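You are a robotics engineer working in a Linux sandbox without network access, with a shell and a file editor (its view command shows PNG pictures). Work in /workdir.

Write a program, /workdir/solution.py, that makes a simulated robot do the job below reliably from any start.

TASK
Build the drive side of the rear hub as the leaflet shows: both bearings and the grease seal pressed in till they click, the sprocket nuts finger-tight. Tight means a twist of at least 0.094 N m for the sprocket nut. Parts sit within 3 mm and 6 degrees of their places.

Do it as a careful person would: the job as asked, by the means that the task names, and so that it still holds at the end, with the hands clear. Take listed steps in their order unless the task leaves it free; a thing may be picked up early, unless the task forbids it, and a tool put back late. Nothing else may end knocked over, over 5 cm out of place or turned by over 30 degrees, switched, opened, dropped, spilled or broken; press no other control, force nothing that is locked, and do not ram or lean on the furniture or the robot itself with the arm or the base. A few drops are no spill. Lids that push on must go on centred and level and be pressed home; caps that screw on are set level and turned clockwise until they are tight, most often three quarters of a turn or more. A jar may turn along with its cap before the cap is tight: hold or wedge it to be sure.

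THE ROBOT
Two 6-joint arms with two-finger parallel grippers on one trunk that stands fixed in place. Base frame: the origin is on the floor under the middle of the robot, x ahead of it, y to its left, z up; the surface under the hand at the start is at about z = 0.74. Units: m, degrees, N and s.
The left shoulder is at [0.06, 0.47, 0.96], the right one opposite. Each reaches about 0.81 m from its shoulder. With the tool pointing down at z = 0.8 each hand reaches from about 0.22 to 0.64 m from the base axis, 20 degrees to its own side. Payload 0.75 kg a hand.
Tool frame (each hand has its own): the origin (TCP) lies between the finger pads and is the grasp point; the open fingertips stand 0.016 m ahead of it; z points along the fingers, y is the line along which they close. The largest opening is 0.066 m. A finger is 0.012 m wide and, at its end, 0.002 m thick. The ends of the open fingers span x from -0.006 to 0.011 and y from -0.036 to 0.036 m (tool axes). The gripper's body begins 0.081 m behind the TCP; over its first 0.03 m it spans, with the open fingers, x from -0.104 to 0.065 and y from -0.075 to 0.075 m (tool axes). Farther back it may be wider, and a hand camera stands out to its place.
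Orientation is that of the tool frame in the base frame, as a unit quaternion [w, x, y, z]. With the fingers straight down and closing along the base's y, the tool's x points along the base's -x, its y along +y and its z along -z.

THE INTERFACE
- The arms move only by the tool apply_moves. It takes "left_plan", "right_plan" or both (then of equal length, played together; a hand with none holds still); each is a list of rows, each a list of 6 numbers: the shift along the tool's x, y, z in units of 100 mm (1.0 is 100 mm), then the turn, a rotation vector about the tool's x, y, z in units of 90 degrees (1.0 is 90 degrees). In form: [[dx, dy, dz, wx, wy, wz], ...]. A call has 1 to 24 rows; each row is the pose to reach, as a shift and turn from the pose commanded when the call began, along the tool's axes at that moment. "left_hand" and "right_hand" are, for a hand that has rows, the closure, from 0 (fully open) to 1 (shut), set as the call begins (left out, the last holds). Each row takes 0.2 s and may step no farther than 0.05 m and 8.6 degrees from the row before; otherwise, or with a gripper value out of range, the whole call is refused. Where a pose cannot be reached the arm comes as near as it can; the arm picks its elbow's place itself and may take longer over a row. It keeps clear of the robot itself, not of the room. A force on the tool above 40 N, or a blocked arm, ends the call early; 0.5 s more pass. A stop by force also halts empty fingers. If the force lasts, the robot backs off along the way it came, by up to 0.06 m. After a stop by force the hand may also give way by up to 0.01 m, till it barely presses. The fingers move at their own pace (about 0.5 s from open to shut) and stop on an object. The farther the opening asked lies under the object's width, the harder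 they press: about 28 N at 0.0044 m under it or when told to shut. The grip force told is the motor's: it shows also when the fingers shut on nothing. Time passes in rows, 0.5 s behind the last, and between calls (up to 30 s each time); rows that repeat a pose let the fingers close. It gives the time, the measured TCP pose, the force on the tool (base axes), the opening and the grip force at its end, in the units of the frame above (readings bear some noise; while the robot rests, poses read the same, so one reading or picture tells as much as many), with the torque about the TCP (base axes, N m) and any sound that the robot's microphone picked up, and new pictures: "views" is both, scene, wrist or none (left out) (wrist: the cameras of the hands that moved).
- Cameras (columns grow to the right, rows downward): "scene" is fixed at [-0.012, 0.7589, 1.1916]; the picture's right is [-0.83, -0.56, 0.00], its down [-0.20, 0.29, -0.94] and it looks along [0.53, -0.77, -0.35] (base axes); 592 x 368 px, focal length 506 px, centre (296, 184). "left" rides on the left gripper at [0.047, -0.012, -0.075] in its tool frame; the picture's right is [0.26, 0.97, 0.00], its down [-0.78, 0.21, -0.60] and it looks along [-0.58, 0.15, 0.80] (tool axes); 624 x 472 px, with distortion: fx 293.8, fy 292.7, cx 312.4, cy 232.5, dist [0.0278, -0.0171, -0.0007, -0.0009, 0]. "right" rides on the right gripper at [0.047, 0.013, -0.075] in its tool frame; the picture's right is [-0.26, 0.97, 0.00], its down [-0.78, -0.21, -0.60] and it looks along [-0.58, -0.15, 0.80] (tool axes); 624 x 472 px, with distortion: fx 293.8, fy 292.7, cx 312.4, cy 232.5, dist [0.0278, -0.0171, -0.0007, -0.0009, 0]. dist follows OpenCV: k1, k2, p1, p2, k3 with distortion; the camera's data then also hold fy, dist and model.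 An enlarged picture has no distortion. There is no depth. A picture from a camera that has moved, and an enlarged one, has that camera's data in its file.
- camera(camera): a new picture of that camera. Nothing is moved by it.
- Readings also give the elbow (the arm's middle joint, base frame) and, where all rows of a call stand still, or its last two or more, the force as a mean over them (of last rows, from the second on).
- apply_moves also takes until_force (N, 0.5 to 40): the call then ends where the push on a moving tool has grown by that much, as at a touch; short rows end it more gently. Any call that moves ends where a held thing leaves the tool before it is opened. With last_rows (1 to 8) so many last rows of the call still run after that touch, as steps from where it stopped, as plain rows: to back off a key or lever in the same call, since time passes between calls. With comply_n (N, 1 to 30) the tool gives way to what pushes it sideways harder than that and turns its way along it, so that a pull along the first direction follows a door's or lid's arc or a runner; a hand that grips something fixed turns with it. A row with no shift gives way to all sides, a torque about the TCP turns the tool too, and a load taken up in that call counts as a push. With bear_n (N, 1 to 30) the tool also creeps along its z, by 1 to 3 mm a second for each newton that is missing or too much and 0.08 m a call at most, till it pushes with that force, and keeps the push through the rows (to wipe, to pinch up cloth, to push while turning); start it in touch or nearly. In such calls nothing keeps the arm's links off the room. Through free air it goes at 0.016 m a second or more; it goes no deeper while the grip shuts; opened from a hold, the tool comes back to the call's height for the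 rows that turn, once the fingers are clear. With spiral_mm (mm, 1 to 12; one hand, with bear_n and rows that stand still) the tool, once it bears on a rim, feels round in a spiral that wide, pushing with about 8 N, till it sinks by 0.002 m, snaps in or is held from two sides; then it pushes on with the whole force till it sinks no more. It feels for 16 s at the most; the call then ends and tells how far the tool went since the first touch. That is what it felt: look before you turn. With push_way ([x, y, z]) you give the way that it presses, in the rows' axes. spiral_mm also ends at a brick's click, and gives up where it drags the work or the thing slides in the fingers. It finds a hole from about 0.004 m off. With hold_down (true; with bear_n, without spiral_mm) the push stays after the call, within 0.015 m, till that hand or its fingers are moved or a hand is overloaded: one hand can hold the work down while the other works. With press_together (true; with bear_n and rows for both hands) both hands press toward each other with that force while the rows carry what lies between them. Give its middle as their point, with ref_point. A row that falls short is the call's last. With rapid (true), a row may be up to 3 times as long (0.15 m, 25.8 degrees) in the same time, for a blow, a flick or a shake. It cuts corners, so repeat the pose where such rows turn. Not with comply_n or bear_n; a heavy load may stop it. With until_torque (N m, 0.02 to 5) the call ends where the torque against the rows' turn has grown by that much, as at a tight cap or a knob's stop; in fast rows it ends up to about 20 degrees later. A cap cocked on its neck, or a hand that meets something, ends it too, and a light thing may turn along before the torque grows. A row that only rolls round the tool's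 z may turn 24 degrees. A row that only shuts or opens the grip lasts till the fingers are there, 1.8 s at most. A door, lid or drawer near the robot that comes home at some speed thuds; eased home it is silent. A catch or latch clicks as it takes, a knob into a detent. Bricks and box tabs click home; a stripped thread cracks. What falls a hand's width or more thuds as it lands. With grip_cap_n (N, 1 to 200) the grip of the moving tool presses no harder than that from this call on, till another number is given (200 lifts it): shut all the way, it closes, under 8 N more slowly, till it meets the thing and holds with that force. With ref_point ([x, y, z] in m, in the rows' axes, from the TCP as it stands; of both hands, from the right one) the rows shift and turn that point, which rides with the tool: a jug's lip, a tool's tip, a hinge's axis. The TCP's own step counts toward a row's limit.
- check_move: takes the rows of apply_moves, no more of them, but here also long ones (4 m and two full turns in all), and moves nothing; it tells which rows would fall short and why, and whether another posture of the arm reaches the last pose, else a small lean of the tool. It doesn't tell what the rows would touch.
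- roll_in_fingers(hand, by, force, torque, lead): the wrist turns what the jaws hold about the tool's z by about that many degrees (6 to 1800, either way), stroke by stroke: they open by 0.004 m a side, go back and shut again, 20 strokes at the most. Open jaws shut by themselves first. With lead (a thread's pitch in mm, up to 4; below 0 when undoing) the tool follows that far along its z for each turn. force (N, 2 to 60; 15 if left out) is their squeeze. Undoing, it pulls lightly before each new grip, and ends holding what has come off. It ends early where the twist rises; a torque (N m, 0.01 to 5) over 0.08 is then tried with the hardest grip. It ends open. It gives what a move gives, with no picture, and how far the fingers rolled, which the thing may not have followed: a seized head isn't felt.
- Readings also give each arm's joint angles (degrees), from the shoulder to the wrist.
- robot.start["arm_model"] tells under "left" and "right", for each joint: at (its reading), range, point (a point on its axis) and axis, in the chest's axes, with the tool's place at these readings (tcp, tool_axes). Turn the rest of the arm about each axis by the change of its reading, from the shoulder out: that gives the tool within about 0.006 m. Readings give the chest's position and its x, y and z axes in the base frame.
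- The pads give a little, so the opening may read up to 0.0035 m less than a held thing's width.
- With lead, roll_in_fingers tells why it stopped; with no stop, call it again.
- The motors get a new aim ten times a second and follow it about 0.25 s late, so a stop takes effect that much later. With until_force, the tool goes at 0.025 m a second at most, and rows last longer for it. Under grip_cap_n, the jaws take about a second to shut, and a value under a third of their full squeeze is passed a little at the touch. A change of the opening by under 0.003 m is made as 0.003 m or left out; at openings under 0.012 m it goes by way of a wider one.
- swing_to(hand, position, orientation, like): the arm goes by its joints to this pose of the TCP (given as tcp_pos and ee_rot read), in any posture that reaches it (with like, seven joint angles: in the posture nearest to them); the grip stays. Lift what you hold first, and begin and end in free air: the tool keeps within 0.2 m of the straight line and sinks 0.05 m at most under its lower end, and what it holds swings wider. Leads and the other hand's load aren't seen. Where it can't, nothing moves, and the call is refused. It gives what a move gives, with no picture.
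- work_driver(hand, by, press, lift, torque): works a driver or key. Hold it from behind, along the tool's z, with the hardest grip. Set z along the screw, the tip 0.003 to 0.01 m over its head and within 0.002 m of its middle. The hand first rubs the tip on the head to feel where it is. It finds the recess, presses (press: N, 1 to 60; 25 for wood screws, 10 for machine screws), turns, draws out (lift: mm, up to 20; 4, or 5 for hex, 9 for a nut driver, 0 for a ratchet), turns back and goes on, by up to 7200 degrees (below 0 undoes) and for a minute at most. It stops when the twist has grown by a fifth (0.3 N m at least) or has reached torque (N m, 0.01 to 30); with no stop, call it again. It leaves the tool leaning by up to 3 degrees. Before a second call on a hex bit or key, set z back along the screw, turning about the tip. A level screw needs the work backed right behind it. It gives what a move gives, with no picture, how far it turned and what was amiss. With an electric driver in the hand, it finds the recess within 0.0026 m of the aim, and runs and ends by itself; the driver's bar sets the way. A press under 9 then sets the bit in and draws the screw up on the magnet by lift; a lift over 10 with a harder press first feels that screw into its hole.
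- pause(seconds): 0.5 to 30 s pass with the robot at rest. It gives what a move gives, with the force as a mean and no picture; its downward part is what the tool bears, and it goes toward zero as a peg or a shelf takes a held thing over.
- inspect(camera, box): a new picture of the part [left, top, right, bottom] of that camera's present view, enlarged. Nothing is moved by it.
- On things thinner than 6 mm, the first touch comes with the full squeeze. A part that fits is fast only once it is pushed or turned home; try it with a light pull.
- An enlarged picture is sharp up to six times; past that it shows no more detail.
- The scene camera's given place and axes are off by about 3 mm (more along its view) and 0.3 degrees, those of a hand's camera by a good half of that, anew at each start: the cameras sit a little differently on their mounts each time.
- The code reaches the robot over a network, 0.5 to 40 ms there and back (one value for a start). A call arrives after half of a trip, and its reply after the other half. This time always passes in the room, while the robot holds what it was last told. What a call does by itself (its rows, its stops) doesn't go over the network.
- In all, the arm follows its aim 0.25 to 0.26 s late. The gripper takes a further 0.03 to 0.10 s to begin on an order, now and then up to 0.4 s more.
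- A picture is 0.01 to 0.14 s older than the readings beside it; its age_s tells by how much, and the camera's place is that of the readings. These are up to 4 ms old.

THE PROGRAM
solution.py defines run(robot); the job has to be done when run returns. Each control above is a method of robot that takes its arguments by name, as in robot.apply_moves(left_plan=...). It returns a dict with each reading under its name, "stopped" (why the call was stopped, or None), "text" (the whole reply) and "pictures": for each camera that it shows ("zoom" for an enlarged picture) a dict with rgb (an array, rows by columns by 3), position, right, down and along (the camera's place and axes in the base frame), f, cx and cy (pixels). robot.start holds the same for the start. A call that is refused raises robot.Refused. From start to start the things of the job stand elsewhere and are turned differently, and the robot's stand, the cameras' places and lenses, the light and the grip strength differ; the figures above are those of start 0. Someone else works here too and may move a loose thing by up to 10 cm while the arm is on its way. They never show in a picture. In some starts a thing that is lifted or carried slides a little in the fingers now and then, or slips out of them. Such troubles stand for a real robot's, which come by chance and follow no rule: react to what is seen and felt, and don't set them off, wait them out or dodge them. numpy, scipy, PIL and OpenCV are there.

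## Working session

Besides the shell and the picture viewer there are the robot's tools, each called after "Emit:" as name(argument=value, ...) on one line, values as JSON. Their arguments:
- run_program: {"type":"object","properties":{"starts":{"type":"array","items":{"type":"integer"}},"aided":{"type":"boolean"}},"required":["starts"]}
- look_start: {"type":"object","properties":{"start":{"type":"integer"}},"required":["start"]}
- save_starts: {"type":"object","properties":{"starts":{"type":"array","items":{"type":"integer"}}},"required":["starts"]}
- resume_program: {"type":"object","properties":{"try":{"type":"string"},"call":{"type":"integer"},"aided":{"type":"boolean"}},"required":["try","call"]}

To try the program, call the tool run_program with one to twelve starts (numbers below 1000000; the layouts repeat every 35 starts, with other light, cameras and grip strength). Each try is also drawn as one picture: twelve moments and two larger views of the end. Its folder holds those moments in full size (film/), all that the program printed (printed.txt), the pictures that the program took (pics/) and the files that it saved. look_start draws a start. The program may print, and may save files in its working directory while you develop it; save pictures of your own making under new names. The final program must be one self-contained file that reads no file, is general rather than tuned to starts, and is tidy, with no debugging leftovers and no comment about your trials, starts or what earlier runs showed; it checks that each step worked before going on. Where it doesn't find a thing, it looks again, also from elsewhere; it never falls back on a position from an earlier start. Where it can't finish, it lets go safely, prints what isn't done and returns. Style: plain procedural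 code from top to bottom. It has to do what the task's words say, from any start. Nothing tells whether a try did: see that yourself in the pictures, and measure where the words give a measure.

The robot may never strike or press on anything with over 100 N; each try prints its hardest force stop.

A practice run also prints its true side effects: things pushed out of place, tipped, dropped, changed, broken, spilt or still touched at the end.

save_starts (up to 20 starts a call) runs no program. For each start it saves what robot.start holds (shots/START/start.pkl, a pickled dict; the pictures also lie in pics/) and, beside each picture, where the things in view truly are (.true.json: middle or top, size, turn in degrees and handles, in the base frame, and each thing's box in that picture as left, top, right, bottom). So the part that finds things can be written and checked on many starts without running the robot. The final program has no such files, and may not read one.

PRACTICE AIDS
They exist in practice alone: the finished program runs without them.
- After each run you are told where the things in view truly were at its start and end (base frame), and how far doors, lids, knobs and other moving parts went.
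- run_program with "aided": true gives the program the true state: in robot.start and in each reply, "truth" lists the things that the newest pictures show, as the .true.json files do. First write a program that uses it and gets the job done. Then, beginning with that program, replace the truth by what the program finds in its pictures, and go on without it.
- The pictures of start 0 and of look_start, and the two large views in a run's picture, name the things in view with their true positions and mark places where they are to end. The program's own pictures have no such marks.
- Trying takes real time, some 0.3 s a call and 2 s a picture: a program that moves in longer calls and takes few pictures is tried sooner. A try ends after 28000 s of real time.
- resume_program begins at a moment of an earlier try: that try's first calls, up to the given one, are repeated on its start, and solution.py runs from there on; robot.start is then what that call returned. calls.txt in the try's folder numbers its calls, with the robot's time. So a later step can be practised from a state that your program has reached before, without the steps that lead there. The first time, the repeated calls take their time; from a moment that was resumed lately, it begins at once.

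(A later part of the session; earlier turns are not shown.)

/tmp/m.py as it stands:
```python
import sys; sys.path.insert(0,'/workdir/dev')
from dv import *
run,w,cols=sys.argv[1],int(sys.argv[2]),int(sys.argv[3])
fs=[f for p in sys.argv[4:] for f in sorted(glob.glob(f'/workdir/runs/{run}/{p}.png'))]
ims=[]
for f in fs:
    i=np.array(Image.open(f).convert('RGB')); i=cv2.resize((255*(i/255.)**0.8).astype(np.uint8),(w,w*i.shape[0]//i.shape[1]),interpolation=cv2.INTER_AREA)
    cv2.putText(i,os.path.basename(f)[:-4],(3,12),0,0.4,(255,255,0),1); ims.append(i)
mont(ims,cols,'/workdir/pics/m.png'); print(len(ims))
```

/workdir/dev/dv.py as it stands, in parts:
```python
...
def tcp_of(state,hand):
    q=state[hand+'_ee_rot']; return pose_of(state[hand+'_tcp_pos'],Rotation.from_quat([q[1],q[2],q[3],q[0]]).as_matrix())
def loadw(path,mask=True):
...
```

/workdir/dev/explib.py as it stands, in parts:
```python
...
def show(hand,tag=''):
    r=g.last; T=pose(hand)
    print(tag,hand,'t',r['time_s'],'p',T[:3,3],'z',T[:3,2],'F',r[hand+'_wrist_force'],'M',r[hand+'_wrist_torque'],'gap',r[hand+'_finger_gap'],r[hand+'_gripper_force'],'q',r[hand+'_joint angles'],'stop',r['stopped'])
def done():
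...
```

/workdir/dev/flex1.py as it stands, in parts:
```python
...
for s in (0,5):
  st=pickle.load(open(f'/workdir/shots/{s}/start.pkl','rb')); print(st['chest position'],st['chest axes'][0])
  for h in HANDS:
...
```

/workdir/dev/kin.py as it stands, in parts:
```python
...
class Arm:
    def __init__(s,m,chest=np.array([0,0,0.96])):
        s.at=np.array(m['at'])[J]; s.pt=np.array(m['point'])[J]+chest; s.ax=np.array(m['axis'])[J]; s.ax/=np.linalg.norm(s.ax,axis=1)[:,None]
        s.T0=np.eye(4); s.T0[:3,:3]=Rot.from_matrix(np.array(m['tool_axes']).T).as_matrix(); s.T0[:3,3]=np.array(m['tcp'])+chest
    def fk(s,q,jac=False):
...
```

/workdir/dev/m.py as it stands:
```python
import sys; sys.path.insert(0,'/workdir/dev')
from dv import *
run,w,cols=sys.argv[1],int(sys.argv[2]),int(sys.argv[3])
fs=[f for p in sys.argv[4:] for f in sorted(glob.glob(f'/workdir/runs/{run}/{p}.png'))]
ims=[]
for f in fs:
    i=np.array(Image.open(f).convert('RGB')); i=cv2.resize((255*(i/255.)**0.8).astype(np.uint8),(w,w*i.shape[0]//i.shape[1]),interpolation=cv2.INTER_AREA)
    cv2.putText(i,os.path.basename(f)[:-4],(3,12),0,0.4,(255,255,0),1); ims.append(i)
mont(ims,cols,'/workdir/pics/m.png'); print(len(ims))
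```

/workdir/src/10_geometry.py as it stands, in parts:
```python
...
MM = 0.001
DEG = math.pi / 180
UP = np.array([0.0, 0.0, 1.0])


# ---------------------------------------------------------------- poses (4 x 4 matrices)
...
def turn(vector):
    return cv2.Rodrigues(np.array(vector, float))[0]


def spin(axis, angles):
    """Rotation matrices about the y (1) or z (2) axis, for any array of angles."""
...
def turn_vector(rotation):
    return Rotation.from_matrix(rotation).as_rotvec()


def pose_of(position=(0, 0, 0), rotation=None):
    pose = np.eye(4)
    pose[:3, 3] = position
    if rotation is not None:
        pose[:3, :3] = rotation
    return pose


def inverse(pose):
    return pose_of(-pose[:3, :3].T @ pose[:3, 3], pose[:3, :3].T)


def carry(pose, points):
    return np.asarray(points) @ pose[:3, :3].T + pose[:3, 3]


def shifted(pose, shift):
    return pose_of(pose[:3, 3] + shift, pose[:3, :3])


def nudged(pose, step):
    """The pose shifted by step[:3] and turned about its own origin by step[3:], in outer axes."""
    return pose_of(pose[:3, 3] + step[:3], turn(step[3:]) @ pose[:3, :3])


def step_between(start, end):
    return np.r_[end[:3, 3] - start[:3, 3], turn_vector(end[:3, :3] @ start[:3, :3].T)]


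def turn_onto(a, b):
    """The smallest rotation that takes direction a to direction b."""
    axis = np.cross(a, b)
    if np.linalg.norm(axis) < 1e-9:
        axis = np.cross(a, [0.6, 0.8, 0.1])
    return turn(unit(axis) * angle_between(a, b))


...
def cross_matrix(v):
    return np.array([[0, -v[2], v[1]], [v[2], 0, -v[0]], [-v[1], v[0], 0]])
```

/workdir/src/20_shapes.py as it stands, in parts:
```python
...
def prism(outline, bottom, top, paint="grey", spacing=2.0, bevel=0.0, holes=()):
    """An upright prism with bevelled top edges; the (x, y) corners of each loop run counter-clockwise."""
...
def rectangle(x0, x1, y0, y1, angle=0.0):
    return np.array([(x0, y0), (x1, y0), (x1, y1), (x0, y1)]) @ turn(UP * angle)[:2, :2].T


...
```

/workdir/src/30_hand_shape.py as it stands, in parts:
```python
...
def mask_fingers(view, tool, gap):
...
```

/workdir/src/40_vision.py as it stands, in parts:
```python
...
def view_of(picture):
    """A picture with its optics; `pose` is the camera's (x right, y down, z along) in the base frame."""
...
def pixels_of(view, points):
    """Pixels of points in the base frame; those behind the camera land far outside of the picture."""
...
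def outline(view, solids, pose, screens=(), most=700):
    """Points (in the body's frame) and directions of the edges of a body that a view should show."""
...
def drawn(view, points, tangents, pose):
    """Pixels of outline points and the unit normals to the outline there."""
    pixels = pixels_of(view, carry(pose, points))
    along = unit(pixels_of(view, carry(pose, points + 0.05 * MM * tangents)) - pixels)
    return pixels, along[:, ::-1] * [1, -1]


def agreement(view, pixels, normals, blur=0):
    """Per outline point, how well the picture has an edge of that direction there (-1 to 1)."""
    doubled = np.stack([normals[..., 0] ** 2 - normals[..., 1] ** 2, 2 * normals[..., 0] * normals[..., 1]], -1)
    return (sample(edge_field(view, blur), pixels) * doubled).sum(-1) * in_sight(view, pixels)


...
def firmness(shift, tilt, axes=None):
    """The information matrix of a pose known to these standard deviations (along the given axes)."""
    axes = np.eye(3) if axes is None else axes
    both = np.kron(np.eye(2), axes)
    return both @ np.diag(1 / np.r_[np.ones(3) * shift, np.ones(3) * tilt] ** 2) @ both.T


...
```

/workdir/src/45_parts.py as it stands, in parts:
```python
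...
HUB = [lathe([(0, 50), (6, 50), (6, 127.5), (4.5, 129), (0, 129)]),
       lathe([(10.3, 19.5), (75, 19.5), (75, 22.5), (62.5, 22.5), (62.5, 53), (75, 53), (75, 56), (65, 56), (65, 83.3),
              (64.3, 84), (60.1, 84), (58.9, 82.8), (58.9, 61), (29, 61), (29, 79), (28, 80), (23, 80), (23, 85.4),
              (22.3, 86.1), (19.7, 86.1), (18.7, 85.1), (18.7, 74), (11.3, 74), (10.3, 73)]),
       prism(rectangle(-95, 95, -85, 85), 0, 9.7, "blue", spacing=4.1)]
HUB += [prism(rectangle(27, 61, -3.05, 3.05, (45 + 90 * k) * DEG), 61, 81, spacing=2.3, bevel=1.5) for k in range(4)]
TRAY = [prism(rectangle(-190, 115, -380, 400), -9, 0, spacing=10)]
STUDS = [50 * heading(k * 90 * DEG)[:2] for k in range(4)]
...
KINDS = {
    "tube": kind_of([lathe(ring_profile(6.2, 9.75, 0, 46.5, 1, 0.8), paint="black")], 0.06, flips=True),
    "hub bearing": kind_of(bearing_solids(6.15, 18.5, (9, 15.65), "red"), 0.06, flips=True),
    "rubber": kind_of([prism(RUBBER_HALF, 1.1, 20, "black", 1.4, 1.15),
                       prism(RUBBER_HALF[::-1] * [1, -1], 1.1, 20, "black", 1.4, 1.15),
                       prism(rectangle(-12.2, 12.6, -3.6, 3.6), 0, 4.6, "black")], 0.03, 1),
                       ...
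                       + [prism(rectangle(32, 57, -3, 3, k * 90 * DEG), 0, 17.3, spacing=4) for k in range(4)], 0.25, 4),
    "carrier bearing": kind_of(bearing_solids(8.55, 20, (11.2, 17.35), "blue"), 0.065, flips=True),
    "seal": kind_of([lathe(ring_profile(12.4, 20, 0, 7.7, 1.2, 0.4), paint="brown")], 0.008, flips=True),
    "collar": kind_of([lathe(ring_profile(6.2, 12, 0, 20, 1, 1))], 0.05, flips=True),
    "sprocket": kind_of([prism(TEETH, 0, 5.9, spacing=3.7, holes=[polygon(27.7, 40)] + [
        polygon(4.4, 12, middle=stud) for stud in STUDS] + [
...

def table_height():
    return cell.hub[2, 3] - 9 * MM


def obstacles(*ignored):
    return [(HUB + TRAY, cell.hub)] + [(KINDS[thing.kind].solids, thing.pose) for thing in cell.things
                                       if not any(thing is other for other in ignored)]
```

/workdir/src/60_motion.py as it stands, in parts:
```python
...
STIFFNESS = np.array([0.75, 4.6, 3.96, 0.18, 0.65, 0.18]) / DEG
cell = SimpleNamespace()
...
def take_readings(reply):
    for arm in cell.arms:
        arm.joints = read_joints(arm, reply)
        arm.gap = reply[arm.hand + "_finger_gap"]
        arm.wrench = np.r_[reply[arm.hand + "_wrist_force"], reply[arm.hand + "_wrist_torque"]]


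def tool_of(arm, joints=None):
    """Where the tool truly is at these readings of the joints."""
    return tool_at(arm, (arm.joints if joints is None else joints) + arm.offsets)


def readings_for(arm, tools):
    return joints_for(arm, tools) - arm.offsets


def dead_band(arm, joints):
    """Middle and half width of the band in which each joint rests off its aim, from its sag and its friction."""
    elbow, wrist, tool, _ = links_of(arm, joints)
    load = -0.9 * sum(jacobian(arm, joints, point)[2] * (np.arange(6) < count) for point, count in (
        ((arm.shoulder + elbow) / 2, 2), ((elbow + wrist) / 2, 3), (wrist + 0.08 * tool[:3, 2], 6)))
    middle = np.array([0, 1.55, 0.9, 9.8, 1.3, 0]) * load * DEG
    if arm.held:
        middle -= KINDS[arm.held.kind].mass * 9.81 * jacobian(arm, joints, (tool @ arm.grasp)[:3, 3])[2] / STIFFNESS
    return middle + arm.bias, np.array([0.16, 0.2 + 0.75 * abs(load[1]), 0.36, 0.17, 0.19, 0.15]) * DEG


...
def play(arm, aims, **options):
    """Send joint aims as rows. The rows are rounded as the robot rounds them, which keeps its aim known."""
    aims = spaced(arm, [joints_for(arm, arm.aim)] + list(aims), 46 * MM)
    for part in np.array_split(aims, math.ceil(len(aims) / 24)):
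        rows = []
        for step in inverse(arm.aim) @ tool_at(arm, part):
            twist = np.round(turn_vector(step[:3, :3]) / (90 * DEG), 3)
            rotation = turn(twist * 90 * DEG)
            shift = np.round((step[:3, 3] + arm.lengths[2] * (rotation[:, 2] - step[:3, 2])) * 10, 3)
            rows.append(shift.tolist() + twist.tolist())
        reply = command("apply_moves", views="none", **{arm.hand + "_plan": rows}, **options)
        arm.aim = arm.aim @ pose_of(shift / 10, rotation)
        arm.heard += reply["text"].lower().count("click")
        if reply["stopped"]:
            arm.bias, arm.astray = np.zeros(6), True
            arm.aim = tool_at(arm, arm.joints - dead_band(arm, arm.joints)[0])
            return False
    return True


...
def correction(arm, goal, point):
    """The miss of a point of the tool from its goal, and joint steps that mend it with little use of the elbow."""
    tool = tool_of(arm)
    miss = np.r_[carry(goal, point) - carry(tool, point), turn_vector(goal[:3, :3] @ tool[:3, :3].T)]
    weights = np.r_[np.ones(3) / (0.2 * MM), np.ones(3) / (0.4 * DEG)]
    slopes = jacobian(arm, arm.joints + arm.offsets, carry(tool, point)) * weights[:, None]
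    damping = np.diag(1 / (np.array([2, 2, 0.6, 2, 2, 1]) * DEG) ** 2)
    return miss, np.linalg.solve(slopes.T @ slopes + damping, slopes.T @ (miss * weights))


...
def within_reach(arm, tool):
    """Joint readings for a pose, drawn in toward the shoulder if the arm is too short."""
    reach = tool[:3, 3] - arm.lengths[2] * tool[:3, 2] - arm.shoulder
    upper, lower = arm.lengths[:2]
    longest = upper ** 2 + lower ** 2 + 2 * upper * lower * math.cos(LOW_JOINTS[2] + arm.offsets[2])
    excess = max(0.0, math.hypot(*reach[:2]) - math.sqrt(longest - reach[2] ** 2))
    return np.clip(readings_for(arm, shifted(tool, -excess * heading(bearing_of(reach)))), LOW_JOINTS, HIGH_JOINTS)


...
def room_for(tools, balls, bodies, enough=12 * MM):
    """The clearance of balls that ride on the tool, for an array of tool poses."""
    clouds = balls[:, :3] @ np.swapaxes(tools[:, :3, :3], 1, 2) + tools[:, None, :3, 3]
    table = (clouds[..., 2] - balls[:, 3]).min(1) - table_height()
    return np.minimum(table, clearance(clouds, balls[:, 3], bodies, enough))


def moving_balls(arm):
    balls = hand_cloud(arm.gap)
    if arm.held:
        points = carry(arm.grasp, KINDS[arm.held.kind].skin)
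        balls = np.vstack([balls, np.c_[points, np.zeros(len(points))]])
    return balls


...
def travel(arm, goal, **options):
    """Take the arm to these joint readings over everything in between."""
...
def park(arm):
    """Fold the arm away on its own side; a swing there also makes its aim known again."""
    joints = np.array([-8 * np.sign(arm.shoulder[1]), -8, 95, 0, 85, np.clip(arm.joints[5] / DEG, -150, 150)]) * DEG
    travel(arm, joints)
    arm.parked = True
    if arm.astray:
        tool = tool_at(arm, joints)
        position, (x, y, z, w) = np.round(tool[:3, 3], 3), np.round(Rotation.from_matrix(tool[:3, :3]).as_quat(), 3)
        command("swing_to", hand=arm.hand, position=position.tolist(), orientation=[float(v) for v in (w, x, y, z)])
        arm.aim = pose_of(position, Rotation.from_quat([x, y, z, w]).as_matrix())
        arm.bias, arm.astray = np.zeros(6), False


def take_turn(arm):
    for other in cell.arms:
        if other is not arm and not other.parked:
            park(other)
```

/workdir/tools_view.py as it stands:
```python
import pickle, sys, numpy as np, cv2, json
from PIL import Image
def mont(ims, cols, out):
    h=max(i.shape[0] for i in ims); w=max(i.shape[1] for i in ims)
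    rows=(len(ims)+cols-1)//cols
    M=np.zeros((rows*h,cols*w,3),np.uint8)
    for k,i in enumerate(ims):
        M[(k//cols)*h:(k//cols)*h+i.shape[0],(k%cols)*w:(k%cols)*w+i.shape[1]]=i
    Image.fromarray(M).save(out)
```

View /workdir/pics/m.png

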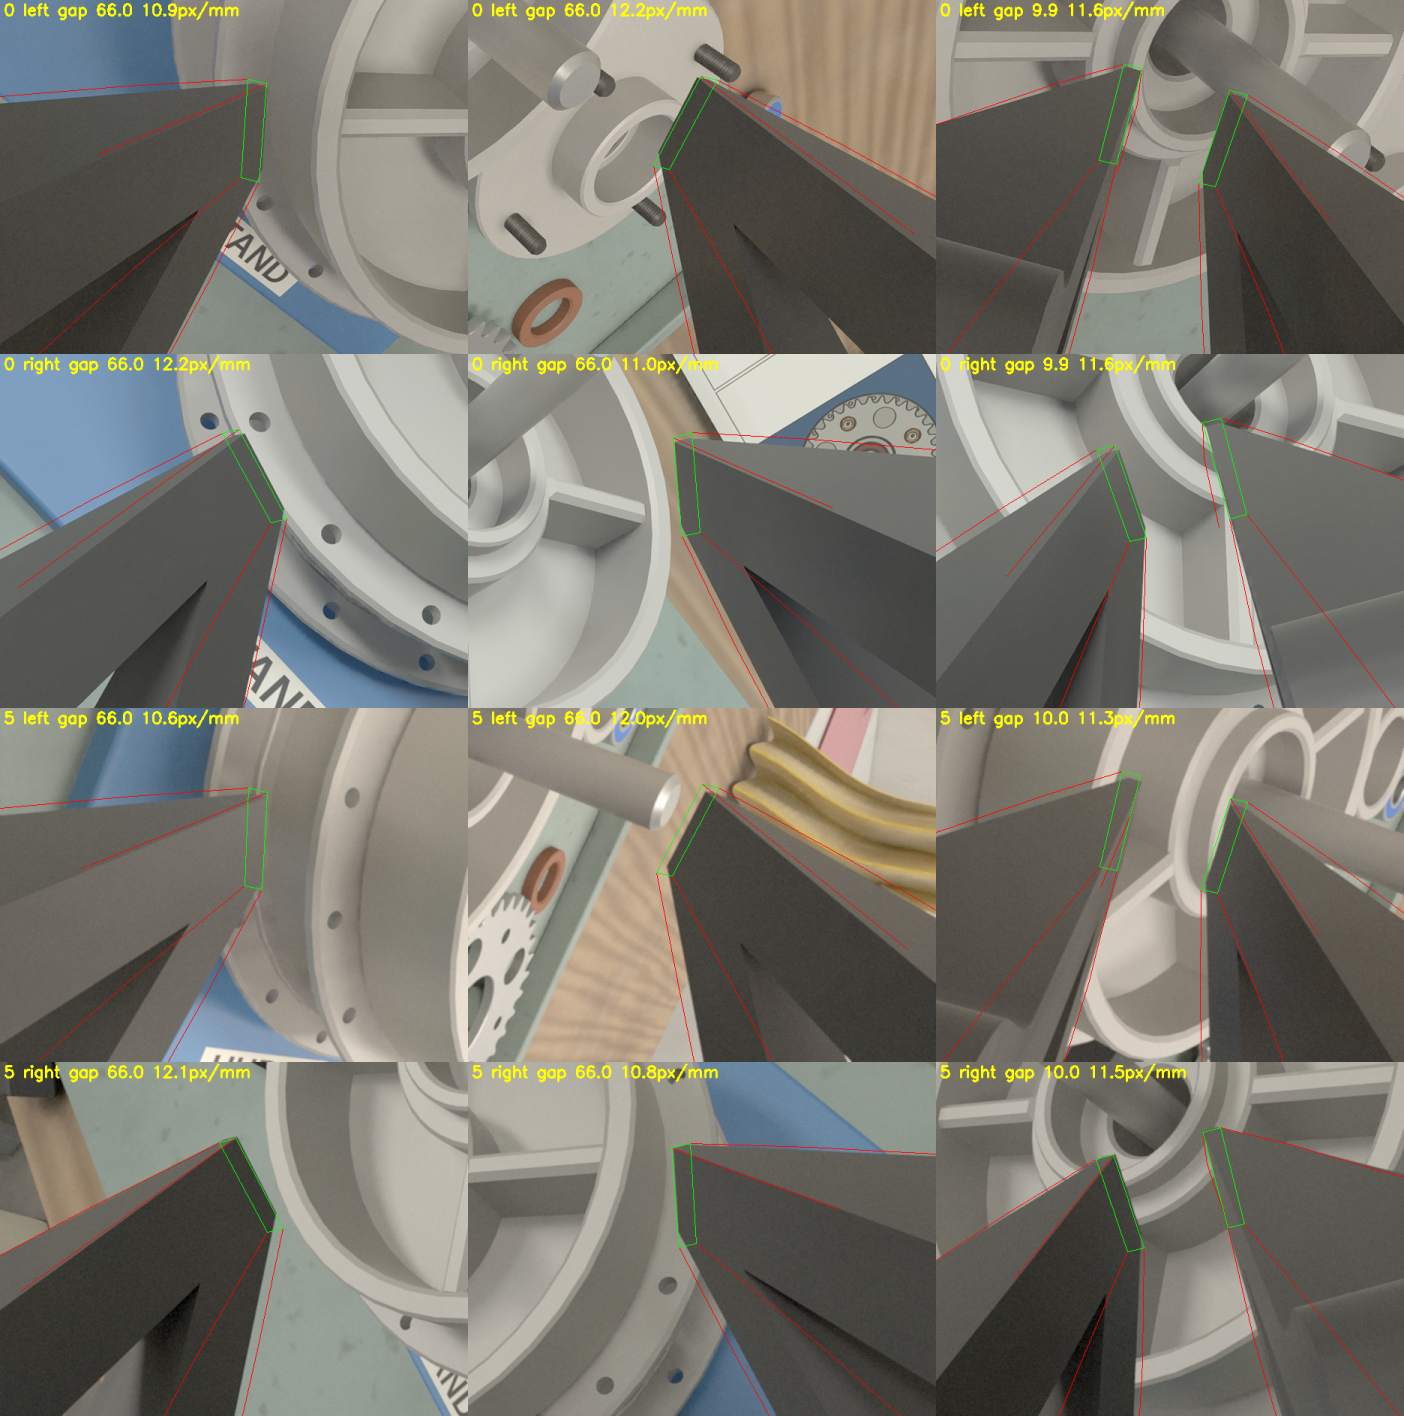

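```bash
cd /workdir && cat > src/50_arm.py <<'EOF'


# ---------------------------------------------------------------- the arms' geometry
# An arm has two chains: `told` gives poses as the robot reads them, and `true` gives them in the frame of the
# work, whose origin lies on the tray under the hub's spindle.

HANDS = ("left", "right")
LOW_JOINTS = np.array([-120, -60, 12, -165, 14, -166]) * DEG
HIGH_JOINTS = np.array([120, 78, 150, 165, 121, 166]) * DEG


def links_of(chain, joints):
    """Elbow, wrist, tool pose and joint axes. The joints are waist, shoulder, elbow, forearm, wrist and hand."""
    waist, shoulder, elbow, forearm, wrist, hand = np.moveaxis(joints + chain.offsets, -1, 0)
    plane = chain.axes @ spin(2, waist)
    upper, lower = plane @ spin(1, shoulder), plane @ spin(1, shoulder + elbow)
    rolled = lower @ spin(2, forearm)
    tool = np.zeros(plane.shape[:-2] + (4, 4))
    tool[..., :3, :3] = rolled @ spin(1, wrist) @ spin(2, hand)
    at_elbow = chain.shoulder + chain.lengths[0] * upper[..., 2]
    at_wrist = at_elbow + chain.lengths[1] * lower[..., 2]
    tool[..., :3, 3] = at_wrist + chain.lengths[2] * tool[..., :3, 2]
    tool[..., 3, 3] = 1
    axes = np.stack([plane[..., 2], plane[..., 1], plane[..., 1], lower[..., 2], rolled[..., 1], tool[..., :3, 2]], -2)
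    return at_elbow, at_wrist, tool, axes


def tool_at(chain, joints):
    return links_of(chain, joints)[2]


def jacobian(chain, joints, point=None):
    """Shift (of the TCP or another point of the hand) and turn per turn of each joint."""
    elbow, wrist, tool, axes = links_of(chain, joints)
    pivots = np.array([chain.shoulder, chain.shoulder, elbow, wrist, wrist, wrist])
    return np.c_[np.cross(axes, (tool[:3, 3] if point is None else point) - pivots), axes].T


def joints_for(chain, tools):
    """The joint angles for any array of tool poses; out of reach they leave the joints' ranges."""
    upper, lower, hand = chain.lengths
    reach = (tools[..., :3, 3] - hand * tools[..., :3, 2] - chain.shoulder) @ chain.axes
    waist = np.arctan2(reach[..., 1], reach[..., 0])
    elbow = np.arccos(np.clip(((reach ** 2).sum(-1) - upper ** 2 - lower ** 2) / (2 * upper * lower), -1, 1))
    shoulder = (np.arctan2(np.hypot(reach[..., 0], reach[..., 1]), reach[..., 2])
                - np.arctan2(lower * np.sin(elbow), upper + lower * np.cos(elbow)))
    rest = np.swapaxes(chain.axes @ spin(2, waist) @ spin(1, shoulder + elbow), -1, -2) @ tools[..., :3, :3]
    return np.stack([waist, shoulder, elbow, np.arctan2(rest[..., 1, 2], rest[..., 0, 2]),
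                     np.arccos(np.clip(rest[..., 2, 2], -1, 1)), np.arctan2(rest[..., 2, 1], -rest[..., 2, 0])],
                    -1) - chain.offsets


def joint_margin(joints):
    return np.minimum(joints - LOW_JOINTS, HIGH_JOINTS - joints).min(-1)


def read_pose(reply, hand):
    w, x, y, z = reply[hand + "_ee_rot"]
    return pose_of(reply[hand + "_tcp_pos"], Rotation.from_quat([x, y, z, w]).as_matrix())


def new_arm(start, hand):
    model = start["arm_model"][hand]
    points = np.array(model["point"] + [model["tcp"]])[[1, 3, 5, 7]] + start["chest position"]
    told = SimpleNamespace(axes=np.eye(3), shoulder=points[0], offsets=np.zeros(6),
                           lengths=np.linalg.norm(np.diff(points, axis=0), axis=1))
    joints = joints_for(told, pose_of(points[-1], Rotation.from_matrix(np.array(model["tool_axes"]).T).as_matrix()))
    signs = np.sign((links_of(told, joints)[3] * np.delete(model["axis"], 2, 0)).sum(1))
    return SimpleNamespace(hand=hand, told=told, true=SimpleNamespace(**vars(told)), signs=signs,
                           zeros=joints - signs * np.delete(model["at"], 2) * DEG)


def read_joints(arm, reply):
    """The joint angles, refined by the finer reading of the tool's pose."""
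    joints = arm.zeros + arm.signs * np.delete(reply[arm.hand + "_joint angles"], 2) * DEG
    weights = np.r_[np.ones(3) / (0.1 * MM), np.ones(3) / (0.05 * DEG)]
    slopes = jacobian(arm.told, joints) * weights[:, None]
    miss = step_between(tool_at(arm.told, joints), read_pose(reply, arm.hand)) * weights
    return joints + np.linalg.solve(slopes.T @ slopes + np.eye(6) / (0.035 * DEG) ** 2, slopes.T @ miss)
EOF
python3 - <<'EOF'
s=open('src/60_motion.py').read()
rep=[('return tool_at(arm, (arm.joints if joints is None else joints) + arm.offsets)','return tool_at(arm.true, arm.joints if joints is None else joints)'),
('''def readings_for(arm, tools):
    return joints_for(arm, tools) - arm.offsets


''',''),
('links_of(arm, joints)','links_of(arm.told, joints)'),('jacobian(arm, joints, point)[2]','jacobian(arm.told, joints, point)[2]'),
('((arm.shoulder + elbow) / 2, 2)','((arm.told.shoulder + elbow) / 2, 2)'),
('        middle -= KINDS[arm.held.kind].mass * 9.81 * jacobian(arm, joints, (tool @ arm.grasp)[:3, 3])[2] / STIFFNESS','        weight = KINDS[arm.held.kind].mass * 9.81\n        middle -= weight * jacobian(arm.told, joints, (tool @ arm.grasp)[:3, 3])[2] / STIFFNESS'),
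('tool_at(arm, ','tool_at(arm.told, '),('joints_for(arm, ','joints_for(arm.told, '),('arm.lengths[2] * (rot','arm.told.lengths[2] * (rot'),
('jacobian(arm, arm.joints + arm.offsets, ','jacobian(arm.true, arm.joints, '),
('''    reach = tool[:3, 3] - arm.lengths[2] * tool[:3, 2] - arm.shoulder
    upper, lower = arm.lengths[:2]''','''    upper, lower, hand = arm.true.lengths
    reach = tool[:3, 3] - hand * tool[:3, 2] - arm.true.shoulder'''),
('arm.offsets[2]','arm.true.offsets[2]'),('readings_for(arm, ','joints_for(arm.true, '),('table_height()','TABLE'),('np.sign(arm.shoulder[1])','np.sign(arm.told.shoulder[1])')]
for a,b in rep:
    assert a in s,a
    s=s.replace(a,b)
open('src/60_motion.py','w').write(s)
s=open('src/45_parts.py').read()
a=s.index("def table_height"); s=s[:a]+'''def obstacles(*ignored):
    return [(HUB + TRAY, ORIGIN)] + [(KINDS[thing.kind].solids, thing.pose) for thing in cell.things
                                     if not any(thing is other for other in ignored)]
'''
s=s.replace("TRAY = [prism(rectangle(-190, 115, -380, 400), -9, 0, spacing=10)]","TRAY = [prism(rectangle(-192, 122, -390, 390), -9, 0, spacing=10)]\nTABLE = -9 * MM")
open('src/45_parts.py','w').write(s)
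s=open('src/10_geometry.py').read()
s=s.replace("UP = np.array([0.0, 0.0, 1.0])\n","UP = np.array([0.0, 0.0, 1.0])\nORIGIN = np.eye(4)\n")
s+='''

def lever(arm):
    """Takes a shift and turn about one point to the same motion about another that lies `arm` away."""
    return np.block([[np.eye(3), -cross_matrix(arm)], [np.zeros((3, 3)), np.eye(3)]])
'''
s=s.replace('def lever(arm):','def lever(offset):').replace('lies `arm` away','lies `offset` away').replace('-cross_matrix(arm)','-cross_matrix(offset)')
open('src/10_geometry.py','w').write(s)
EOF
cat > src/70_looking.py <<'EOF'


# ---------------------------------------------------------------- looking, and learning the arms' errors from the hub

def look(arm, centre=None, radius=0.0):
    """A picture from the hand's camera, enlarged on a ball if one is given; its pose is corrected."""
    optics, share = arm.optics, 1.0
    if centre is not None:
        optics.pose = tool_of(arm) @ arm.mount
        rim = pixels_of(optics, centre + radius * np.vstack([optics.pose[:3, :2].T, -optics.pose[:3, :2].T]))
        share = np.clip((np.ptp(rim, axis=0) / optics.size).max(), 1 / 6, 1)
    if share > 0.9:
        view = view_of(cell.robot.camera(camera=arm.hand)["pictures"][arm.hand])
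    else:
        half = optics.size / 2 * share
        middle = np.clip((rim.min(0) + rim.max(0)) / 2, half, optics.size - half)
        box = [round(v) for v in np.r_[middle - half, middle + half]]
        view = view_of(cell.robot.inspect(camera=arm.hand, box=box)["pictures"]["zoom"])
    view.arm, view.gap, view.joints = arm, arm.gap, joints_for(arm.told, view.pose @ inverse(arm.told_mount))
    place_view(view)
    mask_fingers(view, view.tool, arm.gap)
    return view


def place_view(view):
    view.tool = tool_of(view.arm, view.joints)
    view.pose = view.tool @ view.arm.mount


def viewpoints(arm, target, distances, spot=-16 * DEG):
    """Joint readings that show a point in the part of the picture that the fingers leave free, the angle of
    each line of sight from the vertical, and its length."""
    azimuth, slant, roll, distance = (grid.ravel() for grid in np.meshgrid(
        np.arange(0, 360, 20) * DEG, np.arange(0, 61, 10) * DEG, np.arange(0, 360, 20) * DEG, distances))
    sight = spin(2, azimuth) @ spin(1, math.pi - slant) @ spin(2, roll)
    cameras = np.tile(np.eye(4), (len(sight), 1, 1))
    cameras[:, :3, :3] = sight @ turn([spot, 0, 0])
    cameras[:, :3, 3] = target - sight[:, :, 2] * distance[:, None]
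    tools = cameras @ inverse(arm.mount)
    joints = joints_for(arm.true, tools)
    good = (joint_margin(joints) > 3 * DEG) & (tools[:, 2, 2] < -0.5)
    return joints[good], slant[good], distance[good]


def effort(arm, joints):
    """About how long the way to these joint readings is, in metres at the tool."""
    return np.abs((joints - arm.joints) * [0.6, 0.6, 0.4, 0.33, 0.33, 0.33]).max(-1)


def first_clear(arm, joints, cost, needed):
    """The cheapest of these joint readings at which the hand is clear of everything, or None."""
    order = np.argsort(cost)
    for batch in np.array_split(order, len(order) // 40 + 1):
        if len(batch):
            clear = room_for(tool_of(arm, joints[batch]), moving_balls(arm), obstacles(arm.held), needed) >= needed
            if clear.any():
                return joints[batch[clear.argmax()]]
    return None


def look_down_on(arm, target, distance, slant=0.0):
    """Bring the camera over a point. Tells whether a place for it was found."""
    take_turn(arm)
    joints, slants, distances = viewpoints(arm, target, distance * np.array([1, 1.15, 1.3, 1.5]))
    goal = first_clear(arm, joints, 3 * np.abs(slants - slant) + 6 * distances + 0.6 * effort(arm, joints), 60 * MM)
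    return goal is not None and travel(arm, goal)


def wobble_at(view, point):
    """The covariance, about a point, of what the readings leave unknown of a camera's pose."""
    away = lever(point - view.tool[:3, 3] + view.arm.true.lengths[2] * view.tool[:3, 2])
    return away @ np.linalg.inv(firmness(0.4 * MM, 0.12 * DEG)) @ away.T


def take_sighting(view, found):
    """Note where a view showed the hub and its tray, and work out anew the errors of that arm and its camera."""
    arm, chain = view.arm, view.arm.true
    firm = np.linalg.inv(4 * np.linalg.inv(found.firm + firmness(0.1, 1.0)) + wobble_at(view, found.pose[:3, 3]))
    arm.sightings.append((view.joints, inverse(view.pose) @ found.pose, firm))
    spread = np.r_[[0.3] * 3, np.array([0.3, 0.3, 20, 1e-3, 1, 1, 3, 2, 4]) * DEG, [1.8 * MM] * 3, [0.2 * DEG] * 3]
    for _ in range(3):
        normal = np.diag(1 / spread ** 2)
        pull = -normal @ np.r_[0, 0, 0, turn_vector(turn_onto(UP, chain.axes[:, 2]))[:2], 0, chain.offsets,
                               step_between(arm.told_mount, arm.mount)]
        for joints, seen, firm in arm.sightings:
            tool = tool_of(arm, joints)
            camera = tool @ arm.mount
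            hub = camera @ seen
            slopes = np.hstack([lever(hub[:3, 3] - chain.shoulder), jacobian(chain, joints, hub[:3, 3]),
                                lever(hub[:3, 3] - camera[:3, 3]) @ np.kron(np.eye(2), tool[:3, :3])])
            miss = step_between(ORIGIN, hub)
            weight = firm / max(1.0, miss @ firm @ miss / 25) ** 0.5
            normal += slopes.T @ weight @ slopes
            pull -= slopes.T @ weight @ miss
        step = np.linalg.solve(normal, pull)
        chain.shoulder, chain.axes = chain.shoulder + step[:3], turn(step[3:6]) @ chain.axes
        chain.offsets, arm.mount = chain.offsets + step[6:12], nudged(arm.mount, step[12:])
    place_view(view)


def search_hub(view):
    """The best fit of the hub anywhere on the table in a picture."""
    best, where = -1.0, ORIGIN
    steps = np.arange(-48, 49, 6) * MM
    shifts = np.stack(np.meshgrid(steps, steps, [0]), -1).reshape(-1, 3)
    for x, y in itertools.product(np.arange(-0.2, 0.21, 0.1), np.arange(-0.4, 0.41, 0.1)):
        pose = pose_of((x, y, 0))
        points, tangents = outline(view, HUB, pose, most=200)
        if len(points) > 60:
            normals = drawn(view, points, tangents, pose)[1]
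            scores = agreement(view, pixels_of(view, carry(pose, points) + shifts[:, None]), normals, 2).mean(1)
            if scores.max() * min(1, len(points) / 200) > best:
                best, where = scores.max() * min(1, len(points) / 200), shifted(pose, shifts[scores.argmax()])
    return fit([view], HUB, where, firmness(0.02, 4 * DEG), search=10, reaches=(9, 7, 5, 3, 3))


def find_hub(arm):
    """Look over the table from several places until the hub shows."""
    for x, y in ((0, 0), (0, -0.18), (0, 0.18), (0.1, 0), (-0.1, -0.08)):
        if look_down_on(arm, np.array([x, y, 0]), 0.4):
            view = look(arm)
            found = search_hub(view)
            if found.share > 0.55 and found.count > 200:
                for other in cell.arms:
                    if other is not arm and not other.sightings:
                        other.true.shoulder = other.true.shoulder - found.pose[:3, 3] * [1, 1, 0]
                take_sighting(view, found)
                return True
    return False


def calibrate(arm):
    """See the hub from postures that differ as much as they can."""
    top = UP * 60 * MM
    joints, slant, distance = viewpoints(arm, top, [0.22, 0.27, 0.33, 0.4])
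    scale, visited, doubt = np.array([3, 3, 1.5, 1, 1.5, 0.5]), [arm.joints], 12 * MM
    for _ in range(7):
        novelty = np.min([np.linalg.norm((joints - seen) * scale, axis=1) for seen in visited], 0)
        goal = first_clear(arm, joints, 8 * distance + 0.7 * effort(arm, joints) - np.minimum(novelty, 2), 45 * MM)
        if goal is None:
            break
        visited.append(goal)
        travel(arm, goal)
        view = look(arm, top, 85 * MM + doubt)
        found = fit([view], HUB, ORIGIN, firmness(doubt, doubt * 5), search=view.focal[0] * doubt * 10,
                    reaches=(12, 7, 4, 3))
        if found.share > 0.5 and found.count > 150:
            take_sighting(view, found)
            doubt = max(4 * MM, 0.7 * doubt)
    return len(arm.sightings) >= 4


def set_up(robot):
    cell.robot, cell.things = robot, []
    cell.arms = [new_arm(robot.start, hand) for hand in HANDS]
    take_readings(robot.start)
    for arm in cell.arms:
        arm.true.shoulder = arm.told.shoulder - [0.53, 0.05, 0.74 - TABLE]
        arm.aim, arm.astray, arm.parked = tool_at(arm.told, arm.joints), True, False
        arm.bias, arm.held, arm.heard, arm.sightings = np.zeros(6), None, 0, []
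        arm.optics = view_of(robot.start["pictures"][arm.hand])
        arm.mount = arm.told_mount = inverse(arm.aim) @ arm.optics.pose
EOF
cat > dev/xl.py <<'EOF'
"""exploration helpers on top of src"""
from dv import *
import dv
NAMES={'distance tube':'tube','hub bearing':'hub bearing','cush rubber':'rubber','sealing ring':'O-ring','flanged sleeve':'sleeve','sprocket carrier':'carrier','carrier bearing':'carrier bearing','grease seal':'seal','axle collar':'collar','rear sprocket':'sprocket','sprocket nut':'nut','bearing driver':'driver'}
U6=np.r_[[MM]*3,[DEG]*3]
def save_view(view,name,**extra):
    Image.fromarray(view.rgb).save(name+'.png')
    pickle.dump(dict(pose=view.pose,focal=view.focal,centre=view.centre,lens=view.lens,tool=view.tool,gap=view.gap,hand=view.arm.hand,joints=view.joints,mount=view.arm.mount,told=view.arm.told_mount,**extra),open(name+'.pkl','wb'))
def report():
    for a in cell.arms:
        if a.sightings:
            M=np.array([step_between(ORIGIN,tool_of(a,j)@a.mount@s) for j,s,f in a.sightings])
            print(a.hand,len(M),'res',np.round(M.std(0)/U6,2))
def hub_truth(truth):
    return np.r_[np.array([t for t in truth if t['name']=='sealing ring'][0]['centre'][:2])-[.07,.3],.749]
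def save_cell(name):
    r=cell.robot; del cell.robot
    pickle.dump(vars(cell),open(name+'.cell','wb')); cell.robot=r
EOF
cat > solution.py <<'EOF'
import sys; sys.path.insert(0,'/workdir/dev')
from xl import *
def run(robot):
    t0=time.time(); set_up(robot); T=robot.start['truth']; H=hub_truth(T); pickle.dump((T,H),open('truth.pkl','wb'))
    for arm in cell.arms: park(arm)
    tg=[np.array([x,y,0]) for k,y in enumerate((.35,.175,0,-.175,-.36)) for x in (-.175,-.025,.125)[::1-2*(k%2)]]
    for arm,ks in zip(cell.arms,(range(7,-1,-1),range(8,15))):
        find_hub(arm); calibrate(arm)
        for k in ks:
            if not look_down_on(arm,tg[k],0.3): print('no view',k); continue
            save_view(look(arm,tg[k],0.12),f'sv{k:02d}',c=tg[k])
            for i,t in enumerate(T):
                c=np.array(t['centre'])-H
                if np.argmin([np.linalg.norm(c-g) for g in tg])==k and t['name'] not in('rear sprocket','sprocket carrier'):
                    save_view(look(arm,c,max(.03,np.linalg.norm(t['size'])/2+.012)),f'z{i:02d}',c=c,sv=k)
    save_cell('cal'); print(round(time.time()-t0),round(time.process_time()))
EOF
python3 -c "import solution"
```

```text
(no output)
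```

Emit:
run_program(starts=[2], aided=true)

```text
start 2: the program ran to its end; ended at 107 s after 84 calls; force stops 0; side effects: none; picture: runs/016_start2/film.png
truly, at the start (base frame, m): distance tube middle [0.691, 0.291, 0.75], turned -88.0 degrees; sealing ring middle [0.6, 0.4, 0.765], turned -90.0 degrees; cush rubber middle [0.584, 0.318, 0.759], turned 45.0 degrees; cush rubber middle [0.495, 0.312, 0.759], turned -90.0 degrees; cush rubber middle [0.464, 0.408, 0.759], turned 140.0 degrees; cush rubber middle [0.391, 0.247, 0.759], turned 111.0 degrees; flanged sleeve middle [0.388, 0.34, 0.756], turned -111.0 degrees; sprocket carrier middle [0.59, -0.124, 0.769], turned -79.0 degrees; axle collar middle [0.672, 0.335, 0.752], turned 91.0 degrees; rear sprocket middle [0.423, -0.17, 0.762], turned -90.0 degrees; hub bearing middle [0.329, 0.164, 0.751], turned 109.0 degrees; carrier bearing middle [0.545, -0.24, 0.755], turned 54.0 degrees; grease seal middle [0.475, -0.237, 0.753], turned -82.0 degrees; sprocket nut middle [0.533, 0.44, 0.754], turned -140.0 degrees; sprocket nut middle [0.508, 0.346, 0.754], turned -84.0 degrees; sprocket nut middle [0.41, 0.132, 0.754], turned -91.0 degrees
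truly, at the end (base frame, m): distance tube middle [0.691, 0.291, 0.75], turned -88.0 degrees; sealing ring middle [0.6, 0.4, 0.765], turned -90.0 degrees; cush rubber middle [0.584, 0.318, 0.759], turned 45.0 degrees; cush rubber middle [0.495, 0.312, 0.759], turned -90.0 degrees; cush rubber middle [0.464, 0.408, 0.759], turned 140.0 degrees; cush rubber middle [0.391, 0.247, 0.759], turned 111.0 degrees; flanged sleeve middle [0.388, 0.34, 0.756], turned -111.0 degrees; sprocket carrier middle [0.59, -0.124, 0.769], turned -79.0 degrees; axle collar middle [0.672, 0.335, 0.752], turned 91.0 degrees; rear sprocket middle [0.423, -0.17, 0.762], turned -90.0 degrees; hub bearing middle [0.329, 0.164, 0.751], turned 109.0 degrees; carrier bearing middle [0.545, -0.24, 0.755], turned 54.0 degrees; grease seal middle [0.475, -0.237, 0.753], turned -82.0 degrees; sprocket nut middle [0.533, 0.44, 0.754], turned -140.0 degrees; sprocket nut middle [0.508, 0.346, 0.754], turned -84.0 degrees; sprocket nut middle [0.41, 0.132, 0.754], turned -91.0 degrees
102 9
```

```bash
cd /workdir && python3 dev/m.py 016_start2 390 5 'sv*'
```

```text
15
```

View /workdir/pics/m.png

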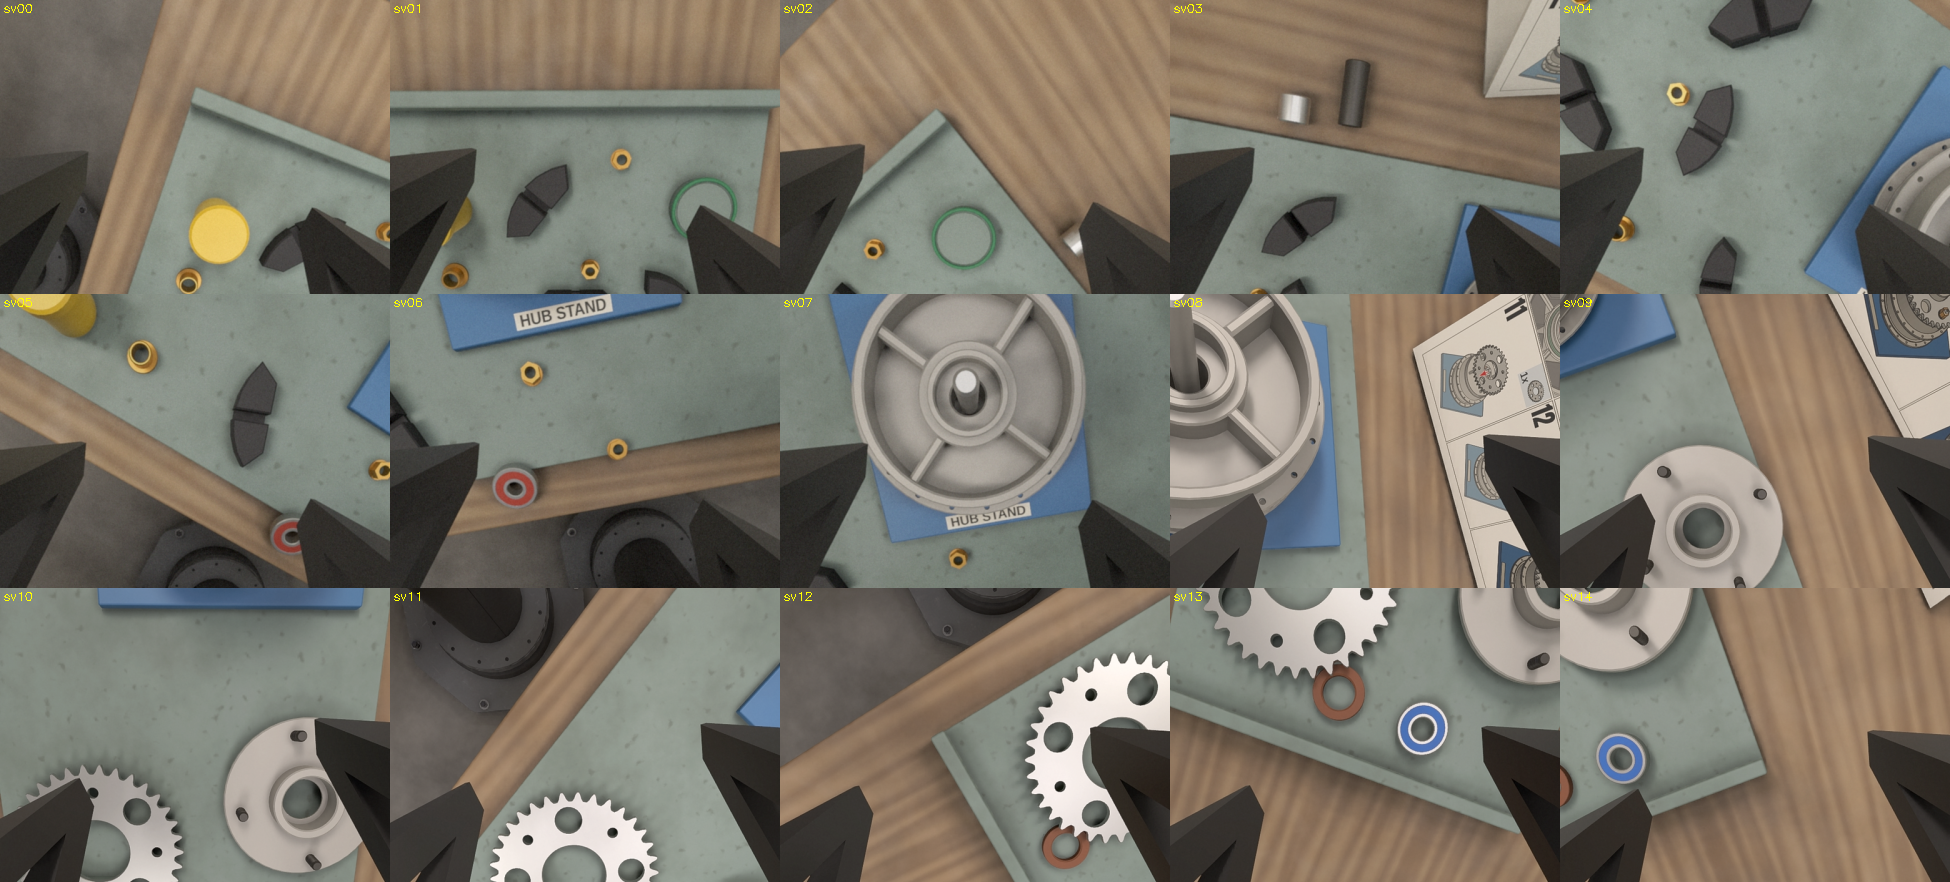

